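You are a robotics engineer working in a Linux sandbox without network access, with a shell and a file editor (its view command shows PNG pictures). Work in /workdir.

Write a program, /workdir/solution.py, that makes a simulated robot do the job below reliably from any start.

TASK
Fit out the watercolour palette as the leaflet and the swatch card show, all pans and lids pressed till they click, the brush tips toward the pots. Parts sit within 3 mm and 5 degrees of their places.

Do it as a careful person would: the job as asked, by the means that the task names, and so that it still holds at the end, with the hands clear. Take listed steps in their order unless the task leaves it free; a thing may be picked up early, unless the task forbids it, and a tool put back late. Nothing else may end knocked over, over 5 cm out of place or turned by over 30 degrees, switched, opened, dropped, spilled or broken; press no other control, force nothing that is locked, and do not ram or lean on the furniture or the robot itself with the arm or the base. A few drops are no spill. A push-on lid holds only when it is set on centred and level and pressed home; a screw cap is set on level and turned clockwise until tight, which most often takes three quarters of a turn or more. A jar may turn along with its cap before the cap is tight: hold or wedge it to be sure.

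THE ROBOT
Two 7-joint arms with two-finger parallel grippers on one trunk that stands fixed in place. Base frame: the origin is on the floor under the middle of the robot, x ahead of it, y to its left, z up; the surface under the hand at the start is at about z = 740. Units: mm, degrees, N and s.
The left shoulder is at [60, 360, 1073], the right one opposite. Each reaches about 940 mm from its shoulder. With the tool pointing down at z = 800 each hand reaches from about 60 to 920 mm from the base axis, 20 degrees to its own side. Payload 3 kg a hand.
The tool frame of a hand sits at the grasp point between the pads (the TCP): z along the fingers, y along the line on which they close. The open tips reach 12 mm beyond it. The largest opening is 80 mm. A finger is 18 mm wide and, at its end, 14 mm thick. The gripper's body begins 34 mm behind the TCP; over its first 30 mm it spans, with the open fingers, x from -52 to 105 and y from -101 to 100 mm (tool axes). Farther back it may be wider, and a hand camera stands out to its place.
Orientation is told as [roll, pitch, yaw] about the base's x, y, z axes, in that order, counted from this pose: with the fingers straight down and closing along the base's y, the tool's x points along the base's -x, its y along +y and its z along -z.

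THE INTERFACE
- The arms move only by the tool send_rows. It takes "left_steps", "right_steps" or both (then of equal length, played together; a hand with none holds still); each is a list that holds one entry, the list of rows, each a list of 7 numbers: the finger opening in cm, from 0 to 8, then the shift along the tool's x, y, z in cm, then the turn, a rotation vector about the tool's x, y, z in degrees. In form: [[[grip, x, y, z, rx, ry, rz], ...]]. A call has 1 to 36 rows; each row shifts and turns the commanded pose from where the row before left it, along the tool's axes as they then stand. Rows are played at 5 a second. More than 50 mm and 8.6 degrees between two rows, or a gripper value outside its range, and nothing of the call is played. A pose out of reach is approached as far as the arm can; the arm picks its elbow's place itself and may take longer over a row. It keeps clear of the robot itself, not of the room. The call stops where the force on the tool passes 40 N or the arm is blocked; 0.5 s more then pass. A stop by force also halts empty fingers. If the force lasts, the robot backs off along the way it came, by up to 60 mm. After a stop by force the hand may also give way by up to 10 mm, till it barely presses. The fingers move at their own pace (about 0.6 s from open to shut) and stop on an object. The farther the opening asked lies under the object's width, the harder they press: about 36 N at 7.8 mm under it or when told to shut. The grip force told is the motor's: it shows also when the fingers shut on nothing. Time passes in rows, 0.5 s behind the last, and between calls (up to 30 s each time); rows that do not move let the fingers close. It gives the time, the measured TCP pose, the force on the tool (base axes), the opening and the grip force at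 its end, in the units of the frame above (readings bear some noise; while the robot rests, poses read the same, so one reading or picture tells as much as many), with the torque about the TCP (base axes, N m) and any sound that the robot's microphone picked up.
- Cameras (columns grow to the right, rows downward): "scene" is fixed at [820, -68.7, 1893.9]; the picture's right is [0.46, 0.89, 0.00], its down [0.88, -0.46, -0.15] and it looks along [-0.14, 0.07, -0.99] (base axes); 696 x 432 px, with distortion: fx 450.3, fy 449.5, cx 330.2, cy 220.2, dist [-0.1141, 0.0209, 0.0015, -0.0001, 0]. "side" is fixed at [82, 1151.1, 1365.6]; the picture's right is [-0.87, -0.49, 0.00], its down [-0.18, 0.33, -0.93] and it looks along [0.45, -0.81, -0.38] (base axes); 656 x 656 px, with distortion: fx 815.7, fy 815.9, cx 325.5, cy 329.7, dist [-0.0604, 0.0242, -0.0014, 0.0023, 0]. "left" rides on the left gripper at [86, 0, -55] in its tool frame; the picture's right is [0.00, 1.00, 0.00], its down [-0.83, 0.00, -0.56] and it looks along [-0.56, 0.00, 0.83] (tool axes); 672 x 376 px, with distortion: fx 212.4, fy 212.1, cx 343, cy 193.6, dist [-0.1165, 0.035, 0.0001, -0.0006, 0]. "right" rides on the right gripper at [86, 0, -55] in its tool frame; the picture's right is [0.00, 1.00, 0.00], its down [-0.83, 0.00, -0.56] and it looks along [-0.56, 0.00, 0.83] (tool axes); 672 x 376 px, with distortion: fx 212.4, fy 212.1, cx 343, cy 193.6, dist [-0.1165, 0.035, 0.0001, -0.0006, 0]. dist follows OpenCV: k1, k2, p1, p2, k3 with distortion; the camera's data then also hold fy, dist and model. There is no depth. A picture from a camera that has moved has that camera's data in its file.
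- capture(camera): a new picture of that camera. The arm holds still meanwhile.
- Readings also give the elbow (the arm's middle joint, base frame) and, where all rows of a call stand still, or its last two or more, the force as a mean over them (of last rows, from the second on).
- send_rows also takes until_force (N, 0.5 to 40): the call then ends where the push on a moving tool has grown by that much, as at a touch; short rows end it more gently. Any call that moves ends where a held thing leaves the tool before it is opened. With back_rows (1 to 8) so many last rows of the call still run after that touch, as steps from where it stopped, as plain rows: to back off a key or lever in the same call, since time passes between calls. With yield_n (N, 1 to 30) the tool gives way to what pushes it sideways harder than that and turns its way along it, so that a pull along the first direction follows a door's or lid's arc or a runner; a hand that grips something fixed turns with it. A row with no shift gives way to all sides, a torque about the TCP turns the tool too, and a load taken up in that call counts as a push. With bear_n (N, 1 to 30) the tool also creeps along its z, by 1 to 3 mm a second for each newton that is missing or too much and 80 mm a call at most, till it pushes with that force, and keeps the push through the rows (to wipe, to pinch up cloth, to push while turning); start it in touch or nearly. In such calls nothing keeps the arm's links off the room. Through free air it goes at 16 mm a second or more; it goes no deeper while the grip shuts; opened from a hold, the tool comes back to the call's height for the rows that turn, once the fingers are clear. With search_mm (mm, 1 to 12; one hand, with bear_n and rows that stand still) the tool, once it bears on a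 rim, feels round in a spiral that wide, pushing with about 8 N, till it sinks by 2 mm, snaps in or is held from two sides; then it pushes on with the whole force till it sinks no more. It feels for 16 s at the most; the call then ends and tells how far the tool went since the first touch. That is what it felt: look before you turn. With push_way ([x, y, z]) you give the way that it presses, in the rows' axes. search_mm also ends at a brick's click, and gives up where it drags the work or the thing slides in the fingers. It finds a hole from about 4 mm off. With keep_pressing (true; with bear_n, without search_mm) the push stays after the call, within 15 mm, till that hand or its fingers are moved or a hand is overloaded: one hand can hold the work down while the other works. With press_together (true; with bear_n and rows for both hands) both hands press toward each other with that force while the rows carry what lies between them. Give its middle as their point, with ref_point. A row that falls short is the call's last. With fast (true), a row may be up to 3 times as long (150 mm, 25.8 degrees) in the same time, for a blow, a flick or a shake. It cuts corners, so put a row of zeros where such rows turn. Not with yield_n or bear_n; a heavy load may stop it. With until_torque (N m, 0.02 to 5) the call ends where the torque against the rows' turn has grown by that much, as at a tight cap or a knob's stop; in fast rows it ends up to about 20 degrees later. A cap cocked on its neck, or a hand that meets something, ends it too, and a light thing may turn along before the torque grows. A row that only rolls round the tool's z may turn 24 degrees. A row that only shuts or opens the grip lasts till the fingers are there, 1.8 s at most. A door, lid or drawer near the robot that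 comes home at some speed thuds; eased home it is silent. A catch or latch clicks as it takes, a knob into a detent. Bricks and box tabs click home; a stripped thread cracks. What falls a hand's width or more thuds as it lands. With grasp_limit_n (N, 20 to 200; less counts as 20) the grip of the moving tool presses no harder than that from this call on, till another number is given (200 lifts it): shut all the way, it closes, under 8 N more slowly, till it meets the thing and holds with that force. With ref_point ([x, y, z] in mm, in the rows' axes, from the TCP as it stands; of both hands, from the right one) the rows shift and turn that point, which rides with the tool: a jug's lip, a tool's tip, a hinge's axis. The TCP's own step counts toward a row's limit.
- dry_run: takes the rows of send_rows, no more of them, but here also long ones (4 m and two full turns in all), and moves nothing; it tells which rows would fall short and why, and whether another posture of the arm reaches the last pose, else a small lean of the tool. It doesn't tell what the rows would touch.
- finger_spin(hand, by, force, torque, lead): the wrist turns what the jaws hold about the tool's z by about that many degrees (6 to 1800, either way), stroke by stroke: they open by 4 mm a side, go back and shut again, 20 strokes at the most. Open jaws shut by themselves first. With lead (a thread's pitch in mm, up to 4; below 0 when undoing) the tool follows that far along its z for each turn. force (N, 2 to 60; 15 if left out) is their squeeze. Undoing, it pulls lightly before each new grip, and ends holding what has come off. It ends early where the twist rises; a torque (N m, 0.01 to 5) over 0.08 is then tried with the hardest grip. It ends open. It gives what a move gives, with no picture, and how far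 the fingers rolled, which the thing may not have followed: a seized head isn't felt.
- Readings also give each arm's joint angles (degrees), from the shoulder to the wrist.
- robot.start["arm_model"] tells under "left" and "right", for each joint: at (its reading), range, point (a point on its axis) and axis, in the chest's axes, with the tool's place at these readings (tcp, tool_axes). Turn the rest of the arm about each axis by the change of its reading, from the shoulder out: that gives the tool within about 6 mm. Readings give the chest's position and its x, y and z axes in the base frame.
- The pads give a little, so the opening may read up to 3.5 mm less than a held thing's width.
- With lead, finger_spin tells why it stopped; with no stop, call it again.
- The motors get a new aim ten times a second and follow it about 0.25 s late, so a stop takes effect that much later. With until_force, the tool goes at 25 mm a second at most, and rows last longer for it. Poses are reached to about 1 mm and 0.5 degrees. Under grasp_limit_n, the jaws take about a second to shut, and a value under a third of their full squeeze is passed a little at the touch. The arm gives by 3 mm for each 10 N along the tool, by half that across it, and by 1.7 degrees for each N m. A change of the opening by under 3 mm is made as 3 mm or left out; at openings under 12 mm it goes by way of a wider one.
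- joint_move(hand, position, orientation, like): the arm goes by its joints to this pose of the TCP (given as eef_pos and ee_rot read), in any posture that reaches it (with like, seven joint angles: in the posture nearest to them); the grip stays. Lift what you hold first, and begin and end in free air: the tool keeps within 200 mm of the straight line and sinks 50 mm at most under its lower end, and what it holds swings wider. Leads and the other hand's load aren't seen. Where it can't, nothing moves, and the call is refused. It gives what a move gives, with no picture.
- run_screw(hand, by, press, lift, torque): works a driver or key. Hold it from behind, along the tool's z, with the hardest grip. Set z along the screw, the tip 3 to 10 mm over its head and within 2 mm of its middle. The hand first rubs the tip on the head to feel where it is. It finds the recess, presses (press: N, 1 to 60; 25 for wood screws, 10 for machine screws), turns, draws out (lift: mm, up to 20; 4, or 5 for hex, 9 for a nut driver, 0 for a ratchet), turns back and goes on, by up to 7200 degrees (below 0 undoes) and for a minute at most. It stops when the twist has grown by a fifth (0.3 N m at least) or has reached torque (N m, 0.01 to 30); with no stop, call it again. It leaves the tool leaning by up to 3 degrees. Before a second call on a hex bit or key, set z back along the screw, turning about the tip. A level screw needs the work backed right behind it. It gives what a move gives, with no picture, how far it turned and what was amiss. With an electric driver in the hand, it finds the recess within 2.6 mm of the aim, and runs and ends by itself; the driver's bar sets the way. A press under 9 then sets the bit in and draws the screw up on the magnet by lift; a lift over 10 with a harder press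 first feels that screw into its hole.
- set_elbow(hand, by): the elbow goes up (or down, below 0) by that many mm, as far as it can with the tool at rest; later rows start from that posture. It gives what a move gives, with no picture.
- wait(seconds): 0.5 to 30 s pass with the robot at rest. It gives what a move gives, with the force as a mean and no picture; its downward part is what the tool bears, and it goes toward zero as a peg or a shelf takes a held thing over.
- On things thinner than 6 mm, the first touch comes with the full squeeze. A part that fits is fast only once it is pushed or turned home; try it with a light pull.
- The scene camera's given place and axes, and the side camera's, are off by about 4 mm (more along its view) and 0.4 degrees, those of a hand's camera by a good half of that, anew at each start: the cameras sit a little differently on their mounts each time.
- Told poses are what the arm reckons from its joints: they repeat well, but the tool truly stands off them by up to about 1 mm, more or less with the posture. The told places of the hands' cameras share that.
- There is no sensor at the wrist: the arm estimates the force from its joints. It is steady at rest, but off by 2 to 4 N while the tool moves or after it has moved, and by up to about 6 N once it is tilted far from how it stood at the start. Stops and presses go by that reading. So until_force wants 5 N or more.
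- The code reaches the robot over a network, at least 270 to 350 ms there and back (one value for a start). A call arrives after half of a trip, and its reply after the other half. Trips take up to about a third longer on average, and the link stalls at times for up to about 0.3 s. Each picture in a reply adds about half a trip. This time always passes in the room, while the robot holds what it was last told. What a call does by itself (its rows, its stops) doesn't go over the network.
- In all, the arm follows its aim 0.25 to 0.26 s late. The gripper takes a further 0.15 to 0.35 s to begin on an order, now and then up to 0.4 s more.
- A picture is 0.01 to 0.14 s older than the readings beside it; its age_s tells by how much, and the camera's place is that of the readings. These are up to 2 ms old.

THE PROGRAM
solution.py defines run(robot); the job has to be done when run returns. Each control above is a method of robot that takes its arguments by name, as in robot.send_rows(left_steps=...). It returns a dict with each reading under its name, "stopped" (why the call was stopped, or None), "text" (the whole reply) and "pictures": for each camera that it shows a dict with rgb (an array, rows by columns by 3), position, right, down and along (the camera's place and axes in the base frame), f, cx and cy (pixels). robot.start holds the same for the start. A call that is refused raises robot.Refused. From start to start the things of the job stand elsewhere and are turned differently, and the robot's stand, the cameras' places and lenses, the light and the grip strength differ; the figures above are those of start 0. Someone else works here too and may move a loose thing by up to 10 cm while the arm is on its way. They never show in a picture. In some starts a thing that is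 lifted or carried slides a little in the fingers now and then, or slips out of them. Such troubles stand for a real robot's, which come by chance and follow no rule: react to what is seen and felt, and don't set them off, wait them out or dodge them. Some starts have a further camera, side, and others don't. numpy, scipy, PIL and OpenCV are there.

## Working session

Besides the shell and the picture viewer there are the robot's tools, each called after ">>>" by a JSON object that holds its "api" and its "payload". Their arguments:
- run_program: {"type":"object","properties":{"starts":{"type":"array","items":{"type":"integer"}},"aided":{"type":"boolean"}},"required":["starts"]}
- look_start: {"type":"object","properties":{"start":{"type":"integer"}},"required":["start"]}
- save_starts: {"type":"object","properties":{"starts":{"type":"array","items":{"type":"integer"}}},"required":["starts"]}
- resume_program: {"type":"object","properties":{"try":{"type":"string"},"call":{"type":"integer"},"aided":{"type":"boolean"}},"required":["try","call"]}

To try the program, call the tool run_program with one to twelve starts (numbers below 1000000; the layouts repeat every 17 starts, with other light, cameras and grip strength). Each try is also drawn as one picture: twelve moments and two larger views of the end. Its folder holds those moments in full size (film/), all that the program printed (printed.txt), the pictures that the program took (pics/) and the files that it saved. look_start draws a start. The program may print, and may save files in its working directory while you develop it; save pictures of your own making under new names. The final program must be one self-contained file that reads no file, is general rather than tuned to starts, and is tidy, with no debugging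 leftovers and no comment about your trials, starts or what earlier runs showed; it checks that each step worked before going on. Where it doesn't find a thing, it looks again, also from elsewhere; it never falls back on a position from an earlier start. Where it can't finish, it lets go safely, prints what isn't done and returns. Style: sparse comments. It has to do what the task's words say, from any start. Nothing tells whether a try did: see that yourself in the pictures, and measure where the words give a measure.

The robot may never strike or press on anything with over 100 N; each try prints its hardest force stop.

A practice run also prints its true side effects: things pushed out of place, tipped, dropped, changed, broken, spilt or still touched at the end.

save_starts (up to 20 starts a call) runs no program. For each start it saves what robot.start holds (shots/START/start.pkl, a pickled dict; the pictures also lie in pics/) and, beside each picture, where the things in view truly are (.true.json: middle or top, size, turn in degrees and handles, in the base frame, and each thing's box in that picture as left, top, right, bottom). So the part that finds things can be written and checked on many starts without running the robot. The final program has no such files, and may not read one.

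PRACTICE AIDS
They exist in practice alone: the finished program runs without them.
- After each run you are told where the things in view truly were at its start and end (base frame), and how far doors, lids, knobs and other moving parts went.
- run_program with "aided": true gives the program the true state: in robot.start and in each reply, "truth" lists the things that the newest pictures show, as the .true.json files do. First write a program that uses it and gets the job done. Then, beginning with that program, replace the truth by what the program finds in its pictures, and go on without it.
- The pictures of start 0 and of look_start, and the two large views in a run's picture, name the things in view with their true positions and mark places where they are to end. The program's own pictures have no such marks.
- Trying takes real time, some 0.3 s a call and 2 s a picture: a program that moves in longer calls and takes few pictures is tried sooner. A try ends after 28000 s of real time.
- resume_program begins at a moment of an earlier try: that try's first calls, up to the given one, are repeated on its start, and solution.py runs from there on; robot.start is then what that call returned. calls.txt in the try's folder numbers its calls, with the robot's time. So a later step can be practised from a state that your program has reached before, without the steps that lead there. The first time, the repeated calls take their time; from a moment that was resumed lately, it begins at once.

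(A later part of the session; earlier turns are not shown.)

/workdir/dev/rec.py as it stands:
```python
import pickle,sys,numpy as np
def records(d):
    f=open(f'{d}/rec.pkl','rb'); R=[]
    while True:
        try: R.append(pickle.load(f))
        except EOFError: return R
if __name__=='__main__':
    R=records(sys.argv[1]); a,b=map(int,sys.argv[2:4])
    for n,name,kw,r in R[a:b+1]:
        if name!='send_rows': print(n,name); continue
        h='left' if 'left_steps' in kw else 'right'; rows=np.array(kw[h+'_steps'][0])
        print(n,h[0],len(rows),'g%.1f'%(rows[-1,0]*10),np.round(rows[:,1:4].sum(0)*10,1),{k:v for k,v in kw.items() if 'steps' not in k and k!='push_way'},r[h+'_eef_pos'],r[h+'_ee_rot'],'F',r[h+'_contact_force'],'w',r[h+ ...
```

View /workdir/v/a.png

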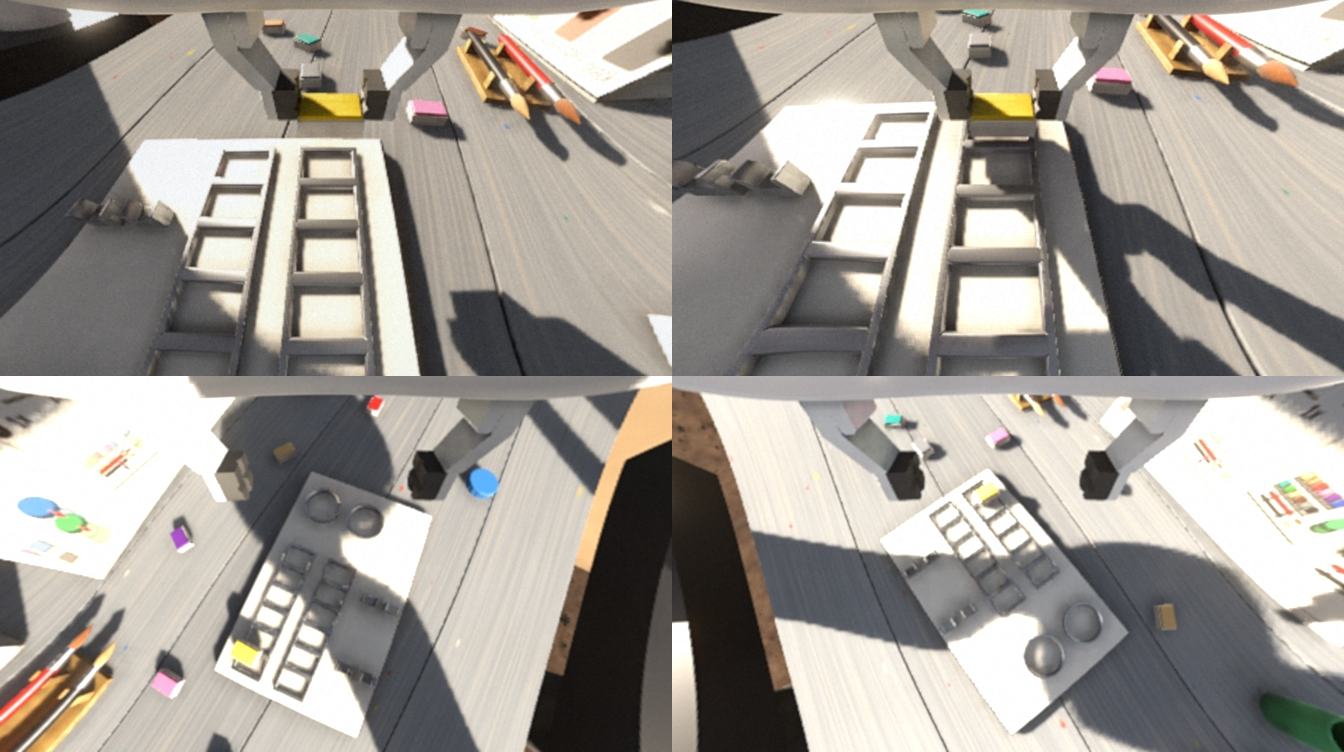

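```bash
cd /workdir; cat src/4_find.py src/5_arms.py
```

```text
LOW, HIGH = (310, -630), (1000, 630)


def turned_support(plan, outline, yaw):
    return plan.support(outline[:, :3] @ turn(yaw).T, outline[:, 3:6] @ turn(yaw).T)


def best_turn(scores, yaws):
    best, which = None, None
    for yaw, score in zip(yaws, scores):
        best, which = (score, np.full(score.shape, yaw, np.float32)) if best is None else (np.maximum(best, score), np.where(score > best, yaw, which))
    return best, which


def peaks(score, least, apart, most):
    score = np.array(score, np.float32)
    cells = []
    while len(cells) < most and score.max() > least:
        cells.append(np.unravel_index(score.argmax(), score.shape))
        cv2.circle(score, (int(cells[-1][1]), int(cells[-1][0])), apart, least - 1, -1)
    return cells


def find_palette(views):
    plan = Map(views, LOW, HIGH, TABLE + PLATE + 1, 3.0)
    yaws = np.arange(0, 180, 2.0)
    plate = rectangle(0, 0, 0, 286, 181, 3)
    score, yaw = best_turn((turned_support(plan, plate, a) for a in yaws), yaws)
    fits = [fit(views, PALETTE, pose_at(*plan.grid[cell][:2], TABLE, yaw[cell] + half), (5, 5, 0, 2, 0, 0), (3, 3, 1.2))
            for cell in peaks(score, 0.1, 10, 2) for half in (0, 180)]
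    return max(fits, key=lambda f: f[1], default=(None, 0))


def contrast_pairs(name):
    """Pairs of points in a stand's face, the first paler than the second: those above each other, those side by side."""
    width, length = STANDS[name]
    above = [((y, up + 6 * way), (y, up - 8 * way)) for y in np.linspace(-0.46, 0.46, 9) * width for up, way in ((0, 1), (length, -1))]
    beside = [((s * (width / 2 - 5), up), (s * (width / 2 + 8), up)) for s in (-1, 1) for up in np.linspace(0.1, 0.9, 6) * length]
    if name == 'card':
        swatches = {c: (37.8 * (2.5 - i % 6), 104 - 61 * (i // 6)) for i, c in enumerate(COLOURS)}
        above += [((y, up + 27 * way), (y, up + 12 * way)) for y, up in swatches.values() for way in (-1, 1)]
        beside += 2 * [(swatches[a], swatches[b]) for a, b in (('pink', 'red'), ('pink', 'purple'), ('beige', 'green'),
                                                              ('beige', 'brown'), ('grey', 'brown'), ('grey', 'black'))]
    return [pairs[..., :1] * [0, 1, 0] + pairs[..., 1:] * SLOPE + 2 * UP for pairs in (np.array(above), np.array(beside))]


def find_stand(views, name):
    step, rim = 5.0, 56
    xs, ys = np.arange(700 - step * rim, 1080 + step * rim, step), np.arange(-500 - step * rim, 700 + step * rim, step)
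    groups = contrast_pairs(name)
    whites = [np.where(v.free, cv2.GaussianBlur(v.log.min(2), (0, 0), 0.8), np.nan) for v in views]
    layers = {}
    for z in np.unique(np.vstack(groups)[..., 2]):
        grid = np.stack(np.meshgrid(xs, ys, [TABLE + z], indexing='ij'), -1)[:, :, 0]
        pixels = [v.project(grid) for v in views]
        layers[z] = np.stack([np.where(v.sees(p), v.pick(w, p), np.nan) for v, w, p in zip(views, whites, pixels)])

    def seen(point):
        i, j = np.rint(point[:2] / step).astype(int) + rim
        return layers[point[2]][:, i:i + len(xs) - 2 * rim, j:j + len(ys) - 2 * rim]

    def contrast(yaw):
        means = [np.mean([np.nansum(np.clip(seen(a) - seen(b), -0.12, 0.12), 0) for a, b in pairs @ turn(yaw).T], 0) for pairs in groups]
        return np.min(means, 0) + np.mean(means, 0) / 2

    yaws = np.arange(-40, 41, 2.0)
    score, yaw = best_turn(map(contrast, yaws), yaws)
    outline = polygon(stand_corners(*STANDS[name]), 6, 0, 1)
    by_hand = [v for v in views if v.hand]
    fits = [fit(by_hand, outline, pose_at(xs[i + rim], ys[j + rim], TABLE, yaw[i, j]), (5, 5, 0, 2, 0, 0), (9, 12, 2))
            for i, j in peaks(score, 0, 8, 6)]
    return max(fits, key=lambda f: f[1], default=(None, 0))


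def nearest_views(views, place, count):
    seeing = [v for v in views if v.sees(v.project(np.array([[place]]))).all()]
    return sorted(seeing, key=lambda v: -v.sharpness(place))[:count]


def closed_support(plan, pieces, yaw=0.0):
    """High only where every piece of an outline has its edge."""
    supports = np.stack([turned_support(plan, piece, yaw) for piece in pieces])
    return (supports.min(0) + supports.mean(0)) / 2


def brush_support(plan, yaw):
    """Two long edges that lead to a tip browner than what is round it."""
    brown = plan.colour[..., 0] - plan.colour[..., 2]
    tip, *others = (plan.mean(brown, box(range(start, start + 15, 2), (y,), (0,)) @ turn(yaw).T)
                    for start, y in ((83, 0), (83, 11), (83, -11), (59, 0)))
    sides = closed_support(plan, [edge((-65, y, 0), (95, y, 0), 2) for y in (-5, 5)], yaw)
    return np.minimum(sides, 2 * (tip - np.max(others, 0)))


def candidates(views, kind, low, high, foot, most):
    plan = Map(views, low, high, foot + (5 if kind is BRUSH else kind.height), 2.0 if kind is BRUSH else 1.0)
    if kind is BRUSH:
        yaws = np.arange(0, 360, 4.0)
        scores = (brush_support(plan, yaw) for yaw in yaws)
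    elif kind.period == 180:
        corners = (kind.body.max(0) - 0.5) * [(-1, -1, 0), (1, -1, 0), (1, 1, 0), (-1, 1, 0)]
        yaws = np.arange(0, 180, 7.5)
        scores = (closed_support(plan, [edge(corners[i - 1], corners[i], 1) for i in range(4)], yaw) for yaw in yaws)
    else:
        yaws, scores = [0.0], [closed_support(plan, np.split(circle(0, 0, 0, 22.3 if kind is LID else 19, 120), 4))]
    score, yaw = best_turn(scores, yaws)
    return [(pose_at(*plan.grid[cell][:2], foot, yaw[cell]), score[cell]) for cell in peaks(score, 0.08, 10, most)]


def note_colour(part, view):
    """Weighs the part's tint against each colour, allowing for shade and for colours washed out by the sun."""
    patch, around = (view.project(placed(points, part.pose)) for points in (part.kind.patch, part.kind.around))
    patch, around = patch[view.sees(patch)], around[view.sees(around)]
    if len(patch) < 12 or len(around) < 8:
        return
    colour, table = np.median(view.pick(view.image, patch), 0), view.pick(view.log, around) - WHITE * part.astray
    uneven, glare = table.mean(1).std(), np.clip((colour.max() - 150) / 80, 0, 1)
    tints, wash = part.kind.tints[:, None], np.geomspace(0.1, 1.4, 30)[:, None]
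    off = np.log(colour + 14) - np.median(table, 0) - wash * (tints + 0.5 * (1 - wash) * (tints.max(2, keepdims=True) > 0.3))
    misfit = (3 * off.var(2) / (0.05 + 0.15 * uneven + 0.04 * glare) ** 2 + 2 * np.log1p((off.mean(2) / (0.1 + uneven)) ** 2)
              + (np.log(wash[:, 0]) / (0.2 + 0.8 * glare)) ** 2)
    part.looks.append((min(view.sharpness(part.pose[:3]), 1.0), 3 * np.log1p(misfit.min(1) / 3)))


def overlap(part, other):
    return cv2.intersectConvexConvex(*(cv2.convexHull(p.hull()[:, :2].astype(np.float32)) for p in (part, other)))[0]


def ways_to_lie(kind, fallen):
    """Pairs of a kind, as it stands or tumbled, and the height of its foot."""
    ways = [(kind, 0)] + [(kind, REST)] * (kind is BRUSH)
    if fallen:
        ways += product([kind], (6, PLATE, WALL, 19, 24))
        ways += product([PAN_ON_SIDE, PAN_FACE_DOWN] * (kind is PAN), (0, PLATE, WALL, 24))
    return ways


def sightings(views, kind, low, high, foot, wanted):
    """What looks like a part of this kind, each with how sure it is to be of one of the wanted colours."""
    found = []
    for pose, support in candidates(views, kind, low, high, foot, 12 + 4 * wanted.sum() + 8 * (foot > TABLE + REST)):
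        near = nearest_views(views, pose[:3], 4)
        turning = {180: 5, 360: 2}.get(kind.period, 0)
        pose, share = fit(near, kind.outline, pose, (2, 2, 0, turning, 0, 0), (8 if kind is BRUSH else 3, 3, turning / 2))
        part = Part(kind, pose)
        for view in near:
            note_colour(part, view)
        if part.looks:
            found.append((support + share - 0.05 * part.misfits()[wanted].min(), part))
            part.dbg = np.round([support, share, part.misfits()[wanted].min()], 2)  #D
    return found
class Trouble(Exception):
    """A step did not go as planned."""


def side_of(hand):
    return 1 if hand == 'left' else -1


def shoulder(hand):
    return np.array([60.0, 360.0 * side_of(hand), 1073.0])


def parked(hand):
    return np.array([600.0, 540.0 * side_of(hand), 920.0, 0.0, 0.0, 0.0])


def raised(stance, by):
    return stance + (0, 0, by, 0, 0, 0)


def mid_yaw(hand, stance):
    """The yaw at which the last joint stands in the middle of its range. A stance is the TCP's place, yaw, lean and roll."""
    x, y, _ = stance[:3] - shoulder(hand)
    return np.degrees(np.arctan2(y, x)) - 45 * side_of(hand)


def unwound(hand, stance):
    middle = mid_yaw(hand, stance)
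    return np.array([*stance[:3], middle + wrap(stance[3] - middle), *stance[4:]])


def strain(hand, stance):
    """How near a stance is to the limits of the arm; infinite beyond them."""
    flange = stance[:3] - 210 * tool_axes(*stance[3:])[:, 2]
    out = flange - shoulder(hand)
    stretch = np.hypot(np.hypot(*out[:2]) - 88, out[2])
    twist = abs(wrap(stance[3] - mid_yaw(hand, flange)))
    if not 235 < stretch < 704 or twist > 154 or stance[0] + stance[1] * side_of(hand) < 10:
        return np.inf
    return max(stretch - 670, 0) / 8 + max(twist - 120, 0) / 15


def even_steps(stances, pace):
    """Stances along a way, as far apart as one row may go."""
    steps = np.diff(stances, axis=0)
    marks = np.cumsum([0, *np.maximum(np.linalg.norm(steps[:, :3], axis=1) / pace, np.linalg.norm(steps[:, 3:], axis=1) / 7.8)])
    wanted = np.linspace(0, marks[-1], int(marks[-1]) + 2)[1:]
    return np.stack([np.interp(wanted, marks, column) for column in np.transpose(stances)], 1)


class Arms:
    """Moves the hands through stances in the calibrated frame, and keeps track of what they were last told."""

    def __init__(self, robot):
        self.robot, self.reading = robot, robot.start
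        self.mounts = {hand: np.zeros(9) for hand in HANDS}
        self.slack = {hand: np.zeros(3) for hand in HANDS}
        self.aims = {hand: self.told(hand) for hand in HANDS}
        self.openings = {hand: min(self.width(hand), 80.0) for hand in HANDS}
        self.cramped = dict.fromkeys(HANDS, False)
        self.clicked = False

    def told(self, hand):
        axes = Rotation.from_euler('xyz', self.reading[f'{hand}_ee_rot'], degrees=True).as_matrix() @ DOWN
        return self.reading[f'{hand}_eef_pos'] + self.slack[hand], axes

    def tool(self, hand):
        place, axes = self.told(hand)
        return place + self.mounts[hand][6:], axes

    def stance(self, hand, aimed=False):
        place, axes = self.aims[hand] if aimed else self.told(hand)
        angles = Rotation.from_matrix(axes @ DOWN).as_euler('ZYX', degrees=True) * (1, -1, 1)
        return unwound(hand, np.array([*(place + self.mounts[hand][6:]), *angles]))

    def width(self, hand):
        return float(self.reading[f'{hand}_width'])

    def picture(self, camera):
        return self.robot.capture(camera=camera)['pictures'][camera]

    def view(self, hand, picture=None, wider=0.0):
        """The camera's told place is steadier than the tool's, so the tool's is taken from it."""
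        picture = picture or self.picture(hand)
        place, axes = self.told(hand)
        self.slack[hand] = self.slack[hand] + picture['position'] - axes @ CAMERA - place
        note('      slack', hand, picture.get('call'), self.slack[hand], 'aim off', self.told(hand)[0] - self.aims[hand][0])  #D
        self.aims[hand] = self.told(hand)
        return View(picture, self.mounts[hand], hand, self.tool(hand), self.width(hand) + wider)

    def play(self, hand, rows, **options):
        for first in range(0, len(rows), 36):
            steps = [[self.openings[hand] / 10, *map(float, row)] for row in rows[first:first + 36]]
            try:
                self.reading = self.robot.send_rows(**{f'{hand}_steps': [steps]}, **options)
            except self.robot.Refused as refusal:
                raise Trouble(str(refusal)) from None
            heard = ' '.join(line for line in self.reading['text'].split('\n') if line.startswith('heard'))
            self.clicked = 'snap' in heard or self.clicked and 'pop' not in heard
            note_call(self, hand, options)  #D
            stopped = self.reading['stopped']
            if stopped:
                self.aims[hand] = self.told(hand)
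                expected = self.openings[hand] > 0 if 'left the tool' in stopped else 'search_mm' in options
                if not expected:
                    raise Trouble(stopped)

    def move(self, hand, goal, pace=45.0, via=(), **options):
        goal = unwound(hand, goal)
        for between in (via, ()):
            (place, axes), rows = self.aims[hand], []
            for stance in even_steps([self.stance(hand, aimed=True), *between, goal], pace):
                next_place, next_axes = stance[:3] - self.mounts[hand][6:], tool_axes(*stance[3:])
                rows.append([*(axes.T @ (next_place - place) / 10), *turn_between(axes, next_axes)])
                place, axes = next_place, next_axes
            self.play(hand, rows + [np.zeros(6)], **options)
            reached, turned = self.aims[hand] = self.told(hand)
            miss, twist = reached - place, turn_between(axes, turned)
            note('      move', hand, goal, 'miss', miss, twist)  #D
            if np.linalg.norm(miss) < 4 and np.linalg.norm(twist) < 3:
                self.aims[hand] = place + miss / 3, axes @ rotation(twist / 3)
                return
        self.cramped[hand] = True
        raise Trouble('the hand fell short')

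    def reach(self, hand, goal, pace=45.0):
        if np.abs(unwound(hand, goal) - self.stance(hand, aimed=True)).max() > 1:
            self.move(hand, goal, pace)

    def rise(self, hand, z, pace=25.0):
        stance = self.stance(hand, aimed=True)
        self.reach(hand, raised(stance, z - stance[2]), pace)

    def twisted(self, hand):
        """The upper arm creeps round over many moves, and would end at the shoulder's limits."""
        return self.cramped[hand] or abs(self.reading[f'{hand}_joint angles'][2]) > 45

    def straighten(self, hand):
        """Parks the arm by its joints, in an easy posture."""
        like = [18 * side_of(hand), 15, 0, 123, 0, 42, 18 * side_of(hand)]
        try:
            self.reading = self.robot.joint_move(hand=hand, position=parked(hand)[:3].tolist(), orientation=[0, 0, 0], like=like)
        except self.robot.Refused as refusal:
            print(f'the {hand} arm stays as it is: {refusal}')
        note('straightened', hand, self.reading[f'{hand}_joint angles'])  #D
        self.aims[hand], self.cramped[hand] = self.told(hand), False

    def grip(self, hand, opening):
        self.openings[hand] = opening
        self.play(hand, np.zeros((3, 6)))
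        if np.linalg.norm(self.aims[hand][0] - self.told(hand)[0]) > 1.5:
            self.aims[hand] = self.told(hand)

    def bear(self, hand, force, **options):
        """Creeps straight down, or eases up, till the hand pushes with that force."""
        way = [float(c) for c in -self.told(hand)[1][2]]
        self.play(hand, np.zeros((8, 6)), bear_n=force, push_way=way, **(options or {'yield_n': 2}))
        self.aims[hand] = self.told(hand)
        note('      bear', force, options, self.stance(hand), self.reading[f'{hand}_contact_force'], self.clicked)  #D
```

```bash
cd /workdir; cat src/6_room.py; cat dev/t.py; cat /tmp/t5.py
```

```text
def hand_points(opening):
    """The underside of a hand, in its tool frame."""
    points = [box(np.linspace(-32, 32, 5), np.linspace(-101, 101, 15), (-34,)), box((-32, 32), (-101, -50, 50, 101), (-110,)),
              box((70, 88, 106), (-18, 0, 18), (-40, -90)), box((-52,), (-20, 0, 20), (-45, -110)), rings(-150, 65), rings(-260, 65)]
    for side in (-1, 1):
        points += [box(np.linspace(-half, half, 4), side * (opening / 2 + np.array(out)), (z,))
                   for half, out, z in ((9, (0, 7, 14), 12.7), (11, (16, 22), -10), (12, (16, 28), -21))]
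    return np.vstack(points)


def block(pose, x, y, half_x, half_y, top, radius=0.0):
    """An upright prism with round corners, in the axes of a pose."""
    return (*(turn(pose[3]) @ (x, y, 0) + pose[:3])[:2], pose[3], half_x, half_y, radius, pose[2] + top)


def part_block(part):
    low, high = part.kind.body.min(0), part.kind.body.max(0)
    top = part.hull()[:, 2].max() - part.pose[2]
    if part.kind in (POT, LID):
        return block(part.pose, 0, 0, 0, 0, top, high[0])
    return block(part.pose, (low[0] + high[0]) / 2, 0, (high[0] - low[0]) / 2, high[1], top)


def palette_blocks(pose):
    return ([block(pose, 0, 0, 145, 92, PLATE), block(pose, -48.5, 25.5, 83, 46, WALL)]
            + [block(pose, u, v, 0, 0, RING, 24) for u, v in RINGS.values()]
            + [block(pose, u + along, v, 5, 9, CLIP) for u, v in CLIPS.values() for along in (-41, 41)])


def rest_blocks(brush):
    return [block(brush, 3, 0, 55, 12, 6 - REST)] + [block(brush, along, 0, 6, 9, 8) for along in (-41, 41)]


def stand_blocks(pose, width, length):
    depth = length * SLOPE[0]
    return [block(pose, (x + depth) / 2 + 20, 0, (depth - x) / 2 + 20, width / 2, min(x + 5, depth) / np.tan(0.5) + 4, 3)
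            for x in np.arange(0, depth, 5)]


def gaps(points, blocks):
    """For each point and block, how far the point lies beside the block, and how far above it."""
    dx, dy = points[:, :1] - blocks[:, 0], points[:, 1:2] - blocks[:, 1]
    c, s = np.cos(np.radians(blocks[:, 2])), np.sin(np.radians(blocks[:, 2]))
    beside = np.hypot(np.maximum(np.abs(dx * c + dy * s) - blocks[:, 3], 0), np.maximum(np.abs(dy * c - dx * s) - blocks[:, 4], 0))
    return beside - blocks[:, 5], points[:, 2:] - blocks[:, 6]


def at_stance(points, stance):
    return points @ tool_axes(*stance[3:]).T + stance[:3]


def awkwardness(hand, stance, opening, blocks, least=1.0):
    """Grows as the arm nears its limits and the hand nears other things; infinite where it cannot stand so."""
    cost = strain(hand, stance)
    if cost < np.inf:
        beside, above = gaps(at_stance(hand_points(opening), stance), blocks)
        room = np.maximum(beside, 2.5 * above + 1.5).min(0)
        cost += (np.clip(least + 8 - room, 0, None) ** 2).sum() / 12 if room.min() > least else np.inf
    return cost


def drawn_in(hand, stance, radius):
    out = stance[:2] - shoulder(hand)[:2]
    return np.array([*(shoulder(hand)[:2] + out * min(1, radius / np.linalg.norm(out))), *stance[2:]])


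def best_way(hand, start, goal, points, blocks, lowest):
    """The stances of a way from over start to over goal, in reach and just high enough for the points to clear everything."""
    ways = []
    for radius, detour in ((np.inf, 0), (680, 20), (600, 30), (520, 40)):
        corners = np.array([start, drawn_in(hand, start, radius), drawn_in(hand, goal, radius), goal]) * (1, 1, 0, 1, 1, 1)
        stances, needs = np.vstack([corners[0], even_steps(corners, 15)]), []
        for stance in stances:
            beside, above = gaps(at_stance(points, stance), blocks)
            needs.append(max(8 - above[beside < 14].min(), lowest))
        needs[0], needs[-1] = max(needs[0], start[2]), max(needs[-1], goal[2])
        apart = np.abs(np.arange(len(needs))[:, None] - np.arange(len(needs)))
        stances[:, 2] = (needs - 12 * np.maximum(apart - 1, 0)).max(1)
        ways.append((stances[:, 2].max() + detour + 100 * sum(strain(hand, stance) == np.inf for stance in stances), stances))
    return min(ways, key=lambda way: way[0])[1]


def look_stance(place, distance, yaw, lean):
    """Puts a place a little under the middle of the hand camera's picture, clear of the fingers."""
    axes = tool_axes(yaw, lean, 0)
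    return np.array([*(place - axes @ (CAMERA + distance * np.array([-0.45, 0, 0.89]))), yaw, lean, 0])


@dataclass
class Grasp:
    hand: str
    turn: float       # the tool's yaw less the part's
    lean: float
    roll: float       # only for a brush, which may turn about its axis on the way
    width: float
    gap: float = OPEN          # how much wider the fingers open for it
    higher: float = 0.0
    goal: np.ndarray = None    # the pose that it is carried to

    def resembles(self, other):
        return (self.hand, self.lean, self.roll) == (other.hand, other.lean, other.roll) and abs(wrap(self.turn - other.turn)) < 40

    def stance(self, kind, pose):
        axes = tool_axes(pose[3] + self.turn, self.lean, self.roll)
        touch = (max(kind.grip - kind.height, -10) + 12.7) / 2
        height = max(pose[2] + kind.grip + self.higher, TABLE + 14.4) + 9 * abs(axes[2, 0]) - 12.7 * (1 + axes[2, 2])
        return np.array([*(pose[:2] - touch * axes[:2, 2]), height, pose[3] + self.turn, self.lean, self.roll])


def grasps(part, blocks, leans, crosswise=False):
    """Each way to take a part where it lies, with its cost. Crosswise lets in those with which it cannot be put in its place."""
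    kind, found = part.kind, []
    turns = range(0, 360, 15 if kind in (POT, LID) else 90 if crosswise and kind.period == 180 else 180)
    cramped = product((OPEN, 5), (0, 3)) if part.astray else [(OPEN, 0)]
    for hand, turned, lean, roll, (gap, higher) in product(HANDS, turns, leans, (0, 8, -8, 16, -16) if kind is BRUSH else (0,), cramped):
        grasp = Grasp(hand, turned, lean, roll, 2 * kind.body[:, 0 if kind.period == 180 and turned % 180 else 1].max(), gap, higher)
        cost = awkwardness(hand, grasp.stance(kind, part.pose), grasp.width + gap, blocks)
        if cost < np.inf and not any(grasp.resembles(other) for other in part.barred):
            found.append((cost + (abs(lean) + abs(roll)) / 3 + OPEN - gap + 2 * higher, grasp))
    return sorted(found, key=lambda f: f[0])


def rolling_stance(pose, turned, lean, height):
    """The fingertips hold a pan by its ends, with its middle at that height over the table."""
    return np.array([*(pose[:3] + UP * height - 17 * tool_axes(pose[3] + turned, lean, 0)[:, 2]), pose[3] + turned, lean, 0])


def rolling_grasp(part, blocks):
    """The grasp with which a tumbled pan can best be rolled over where it lies, if there is one."""
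    options = []
    for hand, turned in product(HANDS, (0, 180)):
        stances = [rolling_stance(part.pose, turned, lean, height) for lean, height in zip(ROLLING, (8, 14))]
        cost = sum(awkwardness(hand, stance, 30 + OPEN, blocks[1:], 6) for stance in stances)
        options.append((cost + abs(wrap(part.pose[3] + turned)) / 90, Grasp(hand, turned, ROLLING[0], 0, 30)))
    cost, grasp = min(options, key=lambda option: option[0])
    return grasp if cost < 4 else None


def straight_move(part, goal, middle, blocks, leans):
    """The best grasp that serves both to take a part and to put it in its place, if there is one."""
    kind, takes, best = part.kind, grasps(part, blocks, leans), (np.inf, None)
    for hand, lean in sorted({(grasp.hand, grasp.lean) for _, grasp in takes}):
        puts = {}
        for yaw in range(0, 360, min(kind.period, 180)):
            put = Grasp(hand, yaw, lean, 0, 2 * kind.body[:, 1].max())
            stance = put.stance(kind, goal)
            aside = np.linalg.norm((at_stance(CAMERA, stance) - middle)[:2])
            puts[yaw] = awkwardness(hand, stance, put.width + kind.release, blocks) + aside / 40, unwound(hand, stance)[3]
        for (cost, grasp), (yaw, (more, ending)) in product(takes, puts.items()):
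            if (grasp.hand, grasp.lean) == (hand, lean) and (yaw - grasp.turn) % kind.period == 0:
                cost += more + abs(ending - unwound(hand, grasp.stance(kind, part.pose))[3]) / 90
                if cost < best[0]:
                    best = cost, replace(grasp, goal=goal + np.array([0, 0, 0, yaw - grasp.turn, 0, 0]))
    return best[1]


def free_spots(kind, grasp, near, blocks):
    """Poses on the bare table in which this grasp can leave a part, the nearest first."""
    places = box(range(400, 741, 30), range(-420, 421, 30), (TABLE,))
    room = gaps(places, blocks[1:])[0].min(1)
    for i in np.argsort(np.linalg.norm(places - near[:3], axis=1) - np.minimum(room, 70)):
        for turned in (0, 30, -30, 60, -60, 90, -90, 135, -135, 180) if room[i] > 38 else ():
            pose = pose_at(*places[i], near[3] + turned)
            if (gaps(placed(kind.outline[::5, :3], pose), blocks[1:])[0].min() > 18
                    and awkwardness(grasp.hand, replace(grasp, roll=0, higher=0).stance(kind, pose), grasp.width + OPEN, blocks) < 5):
                yield pose


def plan_move(part, goal, middle, blocks):
    """A grasp that brings a part to its place or rolls it over, or else takes it to a spot from which another grasp does."""
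    def last_move(part):
        return rolling_grasp(part, blocks) if part.kind.quarters else straight_move(part, goal, middle, blocks, leans)

    for leans in ((0, 10, -10, 20) if part.kind is BRUSH else (0,), (10, 20)):
        grasp = None if part.astray else last_move(part)
        if grasp:
            return grasp
        halfway = np.array([*(part.pose[:3] + goal[:3]) / 2, part.pose[3]])
        for _, grasp in grasps(part, blocks, (0, 10, 20, -10, -20, -35), crosswise=True)[:4]:
            for spot in islice(free_spots(part.kind, grasp, halfway, blocks), 400 if part.kind.quarters else 150):
                if last_move(Part(part.kind, spot)):
                    return replace(grasp, goal=spot)
    return None
import sys, glob, pickle, json, time
sys.path.insert(0, '/workdir/dev')
for _f in sorted(glob.glob('/workdir/src/[0-9]*.py')): exec(compile(open(_f).read(), _f, 'exec'))
def save(n, im): cv2.imwrite(f'/workdir/v/{n}.png', np.ascontiguousarray(im[..., ::-1]) if im.ndim == 3 else im)
def tile(ims, cols):
    ims = list(ims)
    while len(ims) % cols: ims.append(np.zeros_like(ims[0]))
    return np.vstack([np.hstack(ims[i:i+cols]) for i in range(0, len(ims), cols)])
def rundir(n): return glob.glob(f'/workdir/runs/00[345]_start{n}')[0]
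def oldviews(d, pat='*survey'):
    out = []
    for f in sorted(glob.glob(f'{d}/snap_{pat}.pkl')):
        p = pickle.load(open(f, 'rb')); h = f.split('/')[-1].split('_')[2]; r = p['reading']
        tool = None if h == 'scene' else (np.array(r[h+'_eef_pos']), Rotation.from_euler('xyz', r[h+'_ee_rot'], degrees=True).as_matrix() @ DOWN)
        v = View(p, np.zeros(9), h, tool, r.get(h+'_width', 80)); out.append(v)
    return out
def truth(n):
    T = {}
    for f in glob.glob(f'/workdir/shots/{n % 17}/pics/*.true.json'):
        th = json.load(open(f))['things']
        if len(th) == 16:
            names = ['palette', 'blue pot', 'green pot', 'red brush', 'black brush'] + [c+' pan' for c in COLOURS[:11]]
            return {k: np.array(t['centre']+[t['yaw']]) for k, t in zip(names, th)}
def top(im): return np.ascontiguousarray(im[::-1, ::-1])
def unlog(c): return np.clip(np.exp(c)-14, 0, 255).astype(np.uint8)
def overlay(view, items, f=2, crop=None):
    im = cv2.resize(view.rgb, None, fx=f, fy=f, interpolation=cv2.INTER_CUBIC)
    allp = []
    for outline, pose in items:
        t = Trace(view, outline, pose, 3); w = t.nearest(t.shifts(pose), 1.5)[1] if len(t.rows) else []
        for (u, v), k in zip(t.pixels, w):
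            cv2.circle(im, (int(((u+.5)*f-.5)*16), int(((v+.5)*f-.5)*16)), 14, (0, 255, 0) if k > .4 else (255, 0, 255), -1, cv2.LINE_AA, 4); allp.append((u, v))
    if crop:
        c = (np.mean(allp, 0) if allp else np.array([336, 188]))*f
        im = cv2.getRectSubPix(im, (crop, crop), tuple(map(float, c)))
    return top(im)
C0 = np.array([-0.68,0.42,0.17,-0.06,-0.23,-0.15,0,0,0]); np.set_printoptions(suppress=True,linewidth=170,precision=2)
def fitshape(groups, make, g0, gspread, mount=None, mspread=np.zeros(6), rounds=3, pspread=(3,3,0,3,0,0)):
    """groups: list of (views, pose); make(g) -> outline. Fits geometry g, poses, mount."""
    n = len(g0); mount = C0 if mount is None else mount
    vals = np.concatenate([g0, mount] + [p for _, p in groups]).astype(float)
    spread = np.concatenate([gspread, mspread] + [pspread]*len(groups)); prior = vals.copy()
    for r in range(rounds):
        o = make(vals[:n]); tr = []
        for k, (vs, _) in enumerate(groups):
            for v in vs:
                v.remount(vals[n:n+6]); t = Trace(v, np.c_[o, np.arange(len(o))], vals[n+6+6*k:n+12+6*k], 4); t.k = k; tr.append(t)
        def sh(x):
            o = make(x[:n]); out = []
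            for t in tr:
                t.view.remount(x[n:n+6]); t.points = o[t.outline[:, 7].astype(int), :3]; out.append(t.shifts(x[n+6+6*t.k:n+12+6*t.k]))
            return out
        vals = settle(tr, sh, vals, prior, spread)
    s = sh(vals); fitshape.res = [(t, t.nearest(a, 1.5)[0]-a, t.nearest(a, 1.5)[1]) for t, a in zip(tr, s)]
    print('geom', np.round(vals[:n], 2), 'mount', np.round(vals[n:n+6], 2), 'q', np.round(np.mean(np.concatenate([r[2] for r in fitshape.res])), 3))
    return vals[:n], vals[n:n+6], vals[n+6:].reshape(-1, 6)
def rect(x,y,z,w,l,n1,n2,facing=0):
    c=[np.array((x+i*w/2,y+j*l/2,z)) for i,j in ((-1,-1),(1,-1),(1,1),(-1,1))]
    return np.vstack([edge(c[i-1],c[i],np.linalg.norm(c[i]-c[i-1])/(n2,n1)[i%2],facing) for i in range(4)])
def orth(v, pose, xs, ys, z, res=0.1):
    X, Y = np.meshgrid(np.arange(*xs, res), np.arange(*ys, res)[::-1])
    im = v.pick(v.rgb, v.project(placed(np.stack([X, Y, 0*X+z], -1), pose)), cv2.INTER_CUBIC).copy()
    for u in range(int(xs[0]), int(xs[1])+1):
        if u % 5 == 0: cv2.line(im, (int((u-xs[0])/res), 0), (int((u-xs[0])/res), 8 if u % 10 else 20), (255, 0, 0))
    for u in range(int(ys[0]), int(ys[1])+1):
        if u % 5 == 0: cv2.line(im, (0, int((ys[1]-u)/res)), (8 if u % 10 else 20, int((ys[1]-u)/res)), (255, 0, 0))
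    return im
def startviews(n):
    s = pickle.load(open(f'/workdir/shots/{n}/start.pkl', 'rb')); out = []
    for h in HANDS:
        out.append(View(s['pictures'][h], np.zeros(9), h, (np.array(s[h+'_eef_pos']), Rotation.from_euler('xyz', s[h+'_ee_rot'], degrees=True).as_matrix() @ DOWN)))
    return out
def rectify(views, pose, w, L, res=0.5, pad=10):
    Y, S_ = np.meshgrid(np.arange(w/2+pad, -w/2-pad, -res), np.arange(L+pad, -pad, -res))
    P = placed(np.stack([0*Y, Y, 0*Y+2], -1)+S_[..., None]*SLOPE, pose); acc = 0; ws = 1e-9
    nrm = turn(pose[3]) @ [-np.cos(.5), 0, np.sin(.5)]
    for v in views:
        px = v.project(P); d = v.origin-P; k = (v.focal[0]*np.maximum(d@nrm, 0)/(d**2).sum(-1))**6*v.sees(px)
        acc = acc+v.pick(v.image, px, cv2.INTER_CUBIC)*k[..., None]; ws = ws+k
    return np.clip(acc/ws[..., None], 0, 255).astype(np.uint8)
def note(*a): print(*a)
def note_call(*a): pass
from rec import records
def told_of(r,h): return np.array(r[h+'_eef_pos']),Rotation.from_euler('xyz',r[h+'_ee_rot'],degrees=True).as_matrix()@DOWN
def rundir2(k): return glob.glob(f'/workdir/runs/{k:03d}_start*')[0] if isinstance(k,int) else k
def picture_of(d,R,n,cam=None):
    cam=cam or R[n][2]['camera']; p=dict(R[n][3]['pictures'][cam])
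    fs=sorted((f for f in glob.glob(f'{d}/pics/*.png') if '/000_' not in f),key=lambda f:int(f.split('/')[-1].split('_')[0])); k=sum(r[1]=='capture' for r in R[:n])
    if 'resumed' in R[0][2]: k+=len(fs)-sum(r[1]=='capture' for r in R)
    p['rgb']=cv2.imread(fs[k] if n else f'{d}/pics/000_{cam}.png')[...,::-1].copy(); return p
def last_reading(R,n):
    while R[n][1] not in('send_rows','start'): n-=1
    return R[n][3]
def view_of(d,R,n,mount=np.zeros(9),wider=0):
    h=R[n][2]['camera']; r=last_reading(R,n); p,A=told_of(r,h)
    return View(picture_of(d,R,n),mount,h,(p+mount[6:],A),r[h+'_width']+wider)
import re
def nums(s): return np.array([float(x) for x in re.findall(r'-?\d+\.?\d*(?:e-?\d+)?', s)])
def loglines(d): return open(f'{d}/log.txt').read().split('\n')
def mounts_of(d):
    v = nums([l for l in loglines(d) if l.startswith('calibrated')][-1]); return dict(left=v[6:15], right=v[15:24])
def cview(d, R, n, M, wider=0, opening=None):
    h = R[n][2]['camera']; r = last_reading(R, n); _, A = told_of(r, h); pic = picture_of(d, R, n)
    tool = (np.array(pic['position'])-A@CAMERA+M[h][6:], A)
    v = View(pic, M[h], h, tool, (opening or r[h+'_width'])+wider); v.tool = tool; v.call = n; return v
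KIND = {k.name: k for k in KINDS}
def episodes(d):
    out = []
    for l in loglines(d):
        w = l.split()
        if l.startswith('STEP'): out.append(dict(name=w[1]+' '+w[2], kind=KIND[w[2]], hand=re.search("'(left|right)'", l)[1], g=nums(l.split("',")[1]), looks=[], lines=[]))
        if not out: continue
        e = out[-1]; e['lines'].append(l)
        if l.startswith('    confirm') and ',' in l and 'pre' not in e: e['pre'] = nums(l.split(']')[0])[-2:].astype(int); e['pose'] = pose_at(*nums(l.split(']')[1])[:4])
        if l.startswith('    gripped'): e['offset'] = nums(l.split('offset')[1]); e['want'] = 1
        if l.startswith('      slack') and e.pop('want', 0): e['post'] = int(w[2])
        if l.startswith('    in hand'): e['looks'].append(int(w[2]))
    return out
exec(open('/workdir/dev/t.py').read())
d='runs/018_start26'; R=records(d); M=mounts_of(d)
P=pose_at(537.35,20.28,TABLE,277.23)
ims=[top(cview(d,R,n,M,8).rgb) for n in (68,70,95,97)]
save('a',tile(ims,2))
```

```bash
cd /workdir; cat src/7_bench.py
```

```text
class Bench:
    """What is known of the table, and the ways to learn more."""

    def __init__(self, robot):
        self.arms = Arms(robot)
        self.palette, self.stands, self.parts = None, [], []
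        self.fixtures = [block(pose_at(0, 0), 0, 0, 5000, 5000, 0)]
        self.palette_moved, self.leads, self.phantoms = False, [], []

    def blocks(self, *but):
        palette = [] if self.palette is None else palette_blocks(self.palette)
        return np.array(self.fixtures + palette + [part_block(p) for p in self.parts if p not in but])

    def blocks_in_flight(self, load=None):
        """Things get moved, so an empty hand allows for a pot anywhere. A load is kept lower, lest it fall far."""
        return np.vstack([self.blocks(load), block(pose_at(0, 0), 0, 0, 5000, 5000, RING if load else POT.height)])

    def park(self, hand):
        try:
            self.fly(hand, parked(hand))
        except Trouble:
            if not self.arms.cramped[hand] or self.arms.stance(hand)[2] < TABLE + 90:
                raise
        if self.arms.twisted(hand):
            self.arms.straighten(hand)

    def travel(self, hand, goal, load=None):
        """Goes up, over and down; load is the part in the hand. The other hand gets out of the way first."""
        for each in HANDS:
            if np.linalg.norm(self.arms.stance(each) - parked(each)) > 20 if each != hand else self.arms.twisted(hand) and not load:
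                self.park(each)
        self.fly(hand, goal, load)

    def fly(self, hand, goal, load=None):
        arms = self.arms
        start, goal = arms.stance(hand, aimed=True), unwound(hand, goal)
        points = hand_points(max(arms.openings[hand], arms.width(hand)))
        if load:
            place, axes = arms.tool(hand)
            points = np.vstack([points, (placed(load.kind.outline[::4, :3] * (1, 1, 0), load.pose) - place) @ axes])
        way = best_way(hand, start, goal, points, self.blocks_in_flight(load), TABLE if load else goal[2])
        if np.abs(goal - start)[[0, 1, 3, 4, 5]].max() > 1:
            arms.reach(hand, way[0], 25)
            arms.move(hand, way[-1], 35 if load else 48, way[1:-1])
        arms.reach(hand, goal, 25)

    def look_at(self, place, distance, yaw, hands=HANDS, slant=-20):
        """A view of a place, from as near to that yaw and lean as a hand can get. At the least lean it is from straight above."""
        blocks, options = self.blocks_in_flight(), []
        for hand, turned, lean, farther in product(hands, range(-150, 181, 30), (-20, -5, 10, 25), (0, 50)):
            stance = look_stance(np.array([*place[:2], TABLE + 12]), distance + farther, yaw + turned, lean)
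            cost = awkwardness(hand, stance, 80, blocks, 10) + abs(turned) / 30 + abs(lean - slant) / 5 + farther / 20
            options.append((cost + abs(place[1] - self.arms.stance(hand)[1]) / 300, hand, stance))
        cost, hand, stance = min(options, key=lambda o: o[0])
        if cost == np.inf:
            return []
        self.travel(hand, stance)
        return [self.arms.view(hand)]

    def look_round(self, place, distance):
        return [view for yaw in (-60, 60) for view in self.look_at(place, distance, yaw)]

    def look_closely(self, place):
        """From above, and slantwise from two sides, which tells heights."""
        return [view for yaw, slant in ((-70, 10), (0, -20), (70, 10)) for view in self.look_at(place, 160, yaw, slant=slant)]

    def sweep(self, nearer=0):
        """Views of the table from high up."""
        views = []
        for hand in HANDS:
            self.arms.openings[hand] = 80.0
            for x, y in ((480, 130), (630, 130), (630, 390), (480, 390)):
                self.travel(hand, np.array([x - nearer, (y - nearer) * side_of(hand), 920, 0, -15, 0]))
                views.append(self.arms.view(hand))
        self.park(hand)
        return views

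    def find_large(self, name, find, views):
        """Adds further views while the thing is not found in those at hand."""
        for nearer, least in ((0, 0.25), (40, 0.2), (80, 0.12)):
            views += self.sweep(nearer) if nearer else []
            pose, share = find(views)
            note(name, pose, share)  #D
            if share > least:
                return pose
        raise Trouble(f'the {name} is not to be seen')

    def survey(self):
        arms = self.arms
        first = [arms.view(hand, arms.robot.start['pictures'][hand]) for hand in HANDS]
        views = self.sweep()
        scene = View(arms.picture('scene'), np.zeros(9))
        self.palette = self.find_large('palette', find_palette, views)
        self.calibrate(views, first)
        for name, size in STANDS.items():
            pose = self.find_large(name, lambda more: find_stand([scene] + first + more, name), views)
            self.stands.append(placed(stand_corners(*size), pose))
            self.fixtures += stand_blocks(pose, *size)
            for view in (scene, *first, *views):
                view.cover(self.stands[-1])
        for _ in range(3):
            for hand, yaw in product(HANDS, (70, -90, -170)):
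                views += self.look_at(self.palette, 200, yaw * side_of(hand), (hand,))
            if fit(views[-3:], PALETTE, self.palette, (3, 3, 1, 1, 0, 0), (6, 6, 1))[1] > 0.2:
                break
            views = self.sweep()
            self.palette = self.find_large('palette', find_palette, views)
        self.calibrate(views)
        for y in (-460, -240, -20, 200, 420):
            views += self.look_at((790, y), 240, 90 if y < 0 else -90)
        self.take_in(views, LOW, HIGH)
        self.note_rest()
        self.search_all()

    def calibrate(self, views, others=()):
        self.palette, self.arms.mounts = calibrate(views, self.palette, self.arms.mounts)
        for view in (*views, *others):
            view.remount(self.arms.mounts[view.hand])
        note('calibrated', self.palette, *self.arms.mounts.values())  #D

    def home(self, part, palette=None):
        palette = self.palette if palette is None else palette
        return pose_at(*placed((*part.kind.places[part.colour], part.kind.seat), palette), palette[3])

    def fit_palette(self, views, search=None):
        """Its pose in these views, with the height and tilt that take up their errors. Pans stand in for the wells they hide."""
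        pans = [part for part in self.of_kind(PAN) if part.done]
        tops = [PAN.outline[PAN.outline[:, 2] > 0][::2] + (*WELLS[pan.colour], PLATE, 0, 0, 0, 0, 0) for pan in pans]
        also = [(view, np.vstack(tops)) for view in self.beside(views, TABLE, *pans) if pans]
        return fit(self.beside(views, TABLE), PALETTE, self.palette, (2, 2, 1, 1, 0.1, 0.1), search, also)

    def refit_palette(self, views, search=None):
        pose, share = self.fit_palette(views, search)
        note('    palette', [v.call for v in views], pose, round(share, 2))  #D
        self.palette_moved = share < 0.25
        if self.palette_moved:
            raise Trouble('the palette is not where it was')
        self.palette = pose_at(*pose[:2], TABLE, pose[3])
        for part in self.parts:
            if part.done:
                part.pose = self.home(part)
        return pose

    def locate_palette(self):
        views = self.look_round(self.palette, 260)
        pose, share = find_palette(views)
        note('palette again', pose, share)  #D
        if share > 0.2:
            self.palette = pose_at(*pose[:3], self.palette[3] + wrap(pose[3] - self.palette[3], 180))
        self.refit_palette(views, (3, 3, 1))

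    def of_kind(self, kind):
        return [part for part in self.parts if part.kind.name == kind.name]

    def find(self, kind, colour):
        return next((part for part in self.of_kind(kind) if part.colour == colour), None)

    def lacking(self, kind):
        return len(kind.places) - len(self.of_kind(kind))

    def wanted(self, kind):
        return np.array([self.find(kind, colour) is None for colour in kind.places])

    def take_in(self, views, low, high, fallen=False):
        """Adds the lacking parts that these views show on a piece of the table; fallen ones may lie anyhow, and on anything."""
        views = [view.without(self.stands) for view in views]
        palette = placed(box((-145, 145), (-92, 92), (0, PLATE)), self.palette)
        for sure in (False,) if fallen else (True, False):
            for kind in filter(self.lacking, (BRUSH, POT, LID, PAN)):
                found = []
                for way, foot in ways_to_lie(kind, fallen):
                    clear = self.beside([view.without([palette] * (foot in (0, REST))) for view in views], TABLE + foot)
                    found += [(score - self.doubt(part, clear), part)
                              for score, part in sightings(clear, way, low, high, TABLE + foot, self.wanted(kind))]
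                self.choose(kind, found, sure)

    def choose(self, kind, found, sure):
        """Takes on the sure sightings, or else those that a close look bears out."""
        found = [(score - 0.3 * any(np.linalg.norm(part.pose[:2] - place) < 12 for place in self.phantoms), part)
                 for score, part in found if self.is_borne(part)]
        for _ in range(self.lacking(kind) + 5):
            found = [(score, part) for score, part in found if score > (0.85 if sure else 0.4) and not self.clashes(part)]
            if not found or not self.lacking(kind):
                break
            found.sort(key=lambda f: -f[0])
            part = found[0][1]
            note('  seen', kind.name, part.kind.quarters, part.pose[:4], round(float(found[0][0]), 2), part.dbg, self.lacking(kind))  #D
            rivals = [other for _, other in found if np.linalg.norm(other.pose[:2] - part.pose[:2]) < 12]
            found = [f for f in found if f[1] not in rivals]
            part = part if sure else self.identify(rivals)
            if part and not self.clashes(part):
                self.parts.append(part)
        self.assign(kind)

    def identify(self, rivals):
        """Looks closely at a doubtful thing; returns the best of its rival readings, if any holds."""
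        wanted = self.wanted(rivals[0].kind)
        self.phantoms.append(rivals[0].pose[:2])
        views = self.look_closely(rivals[0].pose)
        scores = [self.confirm(part, views, 4, 0.42) - 0.05 * part.misfits()[wanted].min() - self.doubt(part, views) for part in rivals]
        part = rivals[np.argmax(scores)]
        note('  identified', part.kind.quarters, part.pose, np.round(scores, 2), np.round(part.misfits()[wanted].min(), 2))  #D
        if max(scores) < 0.25:
            return None
        self.phantoms.pop()
        part.inspected = True
        return part

    def doubt(self, part, views):
        """Wells, clips and seated pans look like fallen pans; but they lie square, and a fallen thing hides what is behind it."""
        traces = [Trace(view.within(part.hull()), PALETTE, self.palette, 3) for view in views if part.astray]
        showing = [weight for trace in traces for weight in trace.nearest(0 * trace.rows, 1.2)[1]]
        square = part.astray and part.kind.period == 180 and abs(wrap(part.pose[3] - self.palette[3], 90)) < 6
        twin = square and any(overlap(part, pan) > 380 for pan in self.of_kind(PAN))
        part.thru = round(sum(showing) / (len(showing) + 6), 2)  #D
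        return sum(showing) / (len(showing) + 6) + 0.2 * square + twin

    def is_borne(self, part):
        """Something lies under it that is as high as its foot."""
        blocks = self.blocks()
        under = gaps(placed(part.kind.outline[::4, :3], part.pose), blocks)[0].min(0) < 1
        return not part.astray or part.pose[2] < blocks[under, 6].max() + 4

    def clashes(self, part):
        return any(overlap(part, other) > 20 and other.hull()[:, 2].max() > part.pose[2] + 9 for other in self.parts)

    def beside(self, views, foot, *but):
        """The views without the known parts that stand higher than that foot."""
        hulls = [part.hull() for part in self.parts if part not in but]
        return [view.without([hull for hull in hulls if hull[:, 2].max() > foot + 9]) for view in views]

    def note_rest(self):
        brushes = [part.pose for part in self.of_kind(BRUSH) if part.pose[2] > TABLE]
        for pose in brushes + [np.array([*np.mean(brushes, 0)[:3], *brushes[0][3:]])] if brushes else ():
            self.fixtures += rest_blocks(pose)

    def confirm(self, part, views, search, least=0.3):
        """Fits a part anew. Returns the share of its outline that the pictures bear out, or 0 where that is too little."""
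        turning = 0 if part.kind in (POT, LID) else 4
        views = self.beside(views, part.pose[2], part)
        loose = part.astray and len(views) > 1
        pose, share = fit(views, part.kind.outline, part.pose, (2, 2, 4 * loose, turning, 8 * loose, 8 * loose), (search, search, turning))
        note('    confirm', part.name, [v.call for v in views], pose, 'moved', (pose - part.pose)[:4], round(share, 2))  #D
        if share < least:
            return 0
        part.pose = pose
        for view in views:
            note_colour(part, view)
        return share

    def assign(self, kind):
        """Gives the loose parts of a kind the colours that fit best all in all; returns the table of misfits."""
        parts = [part for part in self.of_kind(kind) if not part.done]
        taken = [part.colour for part in self.of_kind(kind) if part.done]
        costs = np.array([part.misfits() for part in parts]).reshape(len(parts), len(kind.places)) + [1e3 * (c in taken) for c in kind.places]
        for i, j in zip(*linear_sum_assignment(costs)):
            parts[i].colour = list(kind.places)[j]
        return parts, costs

    def settle_colours(self, kind):
        """Looks closely at each part whose colour could be swapped for another's at little cost."""
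        while True:
            parts, costs = self.assign(kind)
            rows, columns = linear_sum_assignment(costs)
            doubts = []
            for i, j in zip(rows, columns):
                barred = costs.copy()
                barred[i, j] = 1e3
                doubts.append(barred[linear_sum_assignment(barred)].sum() - costs[rows, columns].sum())
            if min(doubts, default=9) < 4: note('  colours', [(p.colour, round(float(c), 1), round(float(d), 1)) for p, c, d in zip(parts, costs[rows, columns], doubts) if d < 4])  #D
            unsure = [part for part, margin in zip(parts, doubts) if margin < 3 and not part.inspected]
            if not unsure:
                return
            unsure[0].inspected = True
            if not self.confirm(unsure[0], self.look_round(unsure[0].pose, 150), 4):
                self.lose(unsure[0], 'is not where it was')

    def forget(self, part):
        self.parts.remove(part)
        self.leads.append(part.pose[:2])

    def lose(self, part, how):
        self.forget(part)
        raise Trouble(f'the {part.name} {how}')

    def search(self):
        """Looks for the parts that are lacking: round where they were last, then all over the table."""
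        if self.leads or self.palette_moved:
            self.locate_palette()
        for place in self.leads:
            if any(map(self.lacking, KINDS)):
                self.take_in(self.look_round(place, 220), np.maximum(place - 170, LOW), np.minimum(place + 170, HIGH), fallen=True)
        if self.leads:
            self.search_all(fallen=True)
        self.leads = []

    def search_all(self, fallen=False):
        for x, y in product((420, 610, 800), (-450, -150, 150, 450)):
            if any(map(self.lacking, KINDS)):
                self.take_in(self.look_round((x, y), 230), (x - 130, y - 180), (x + 130, y + 180), fallen)
```

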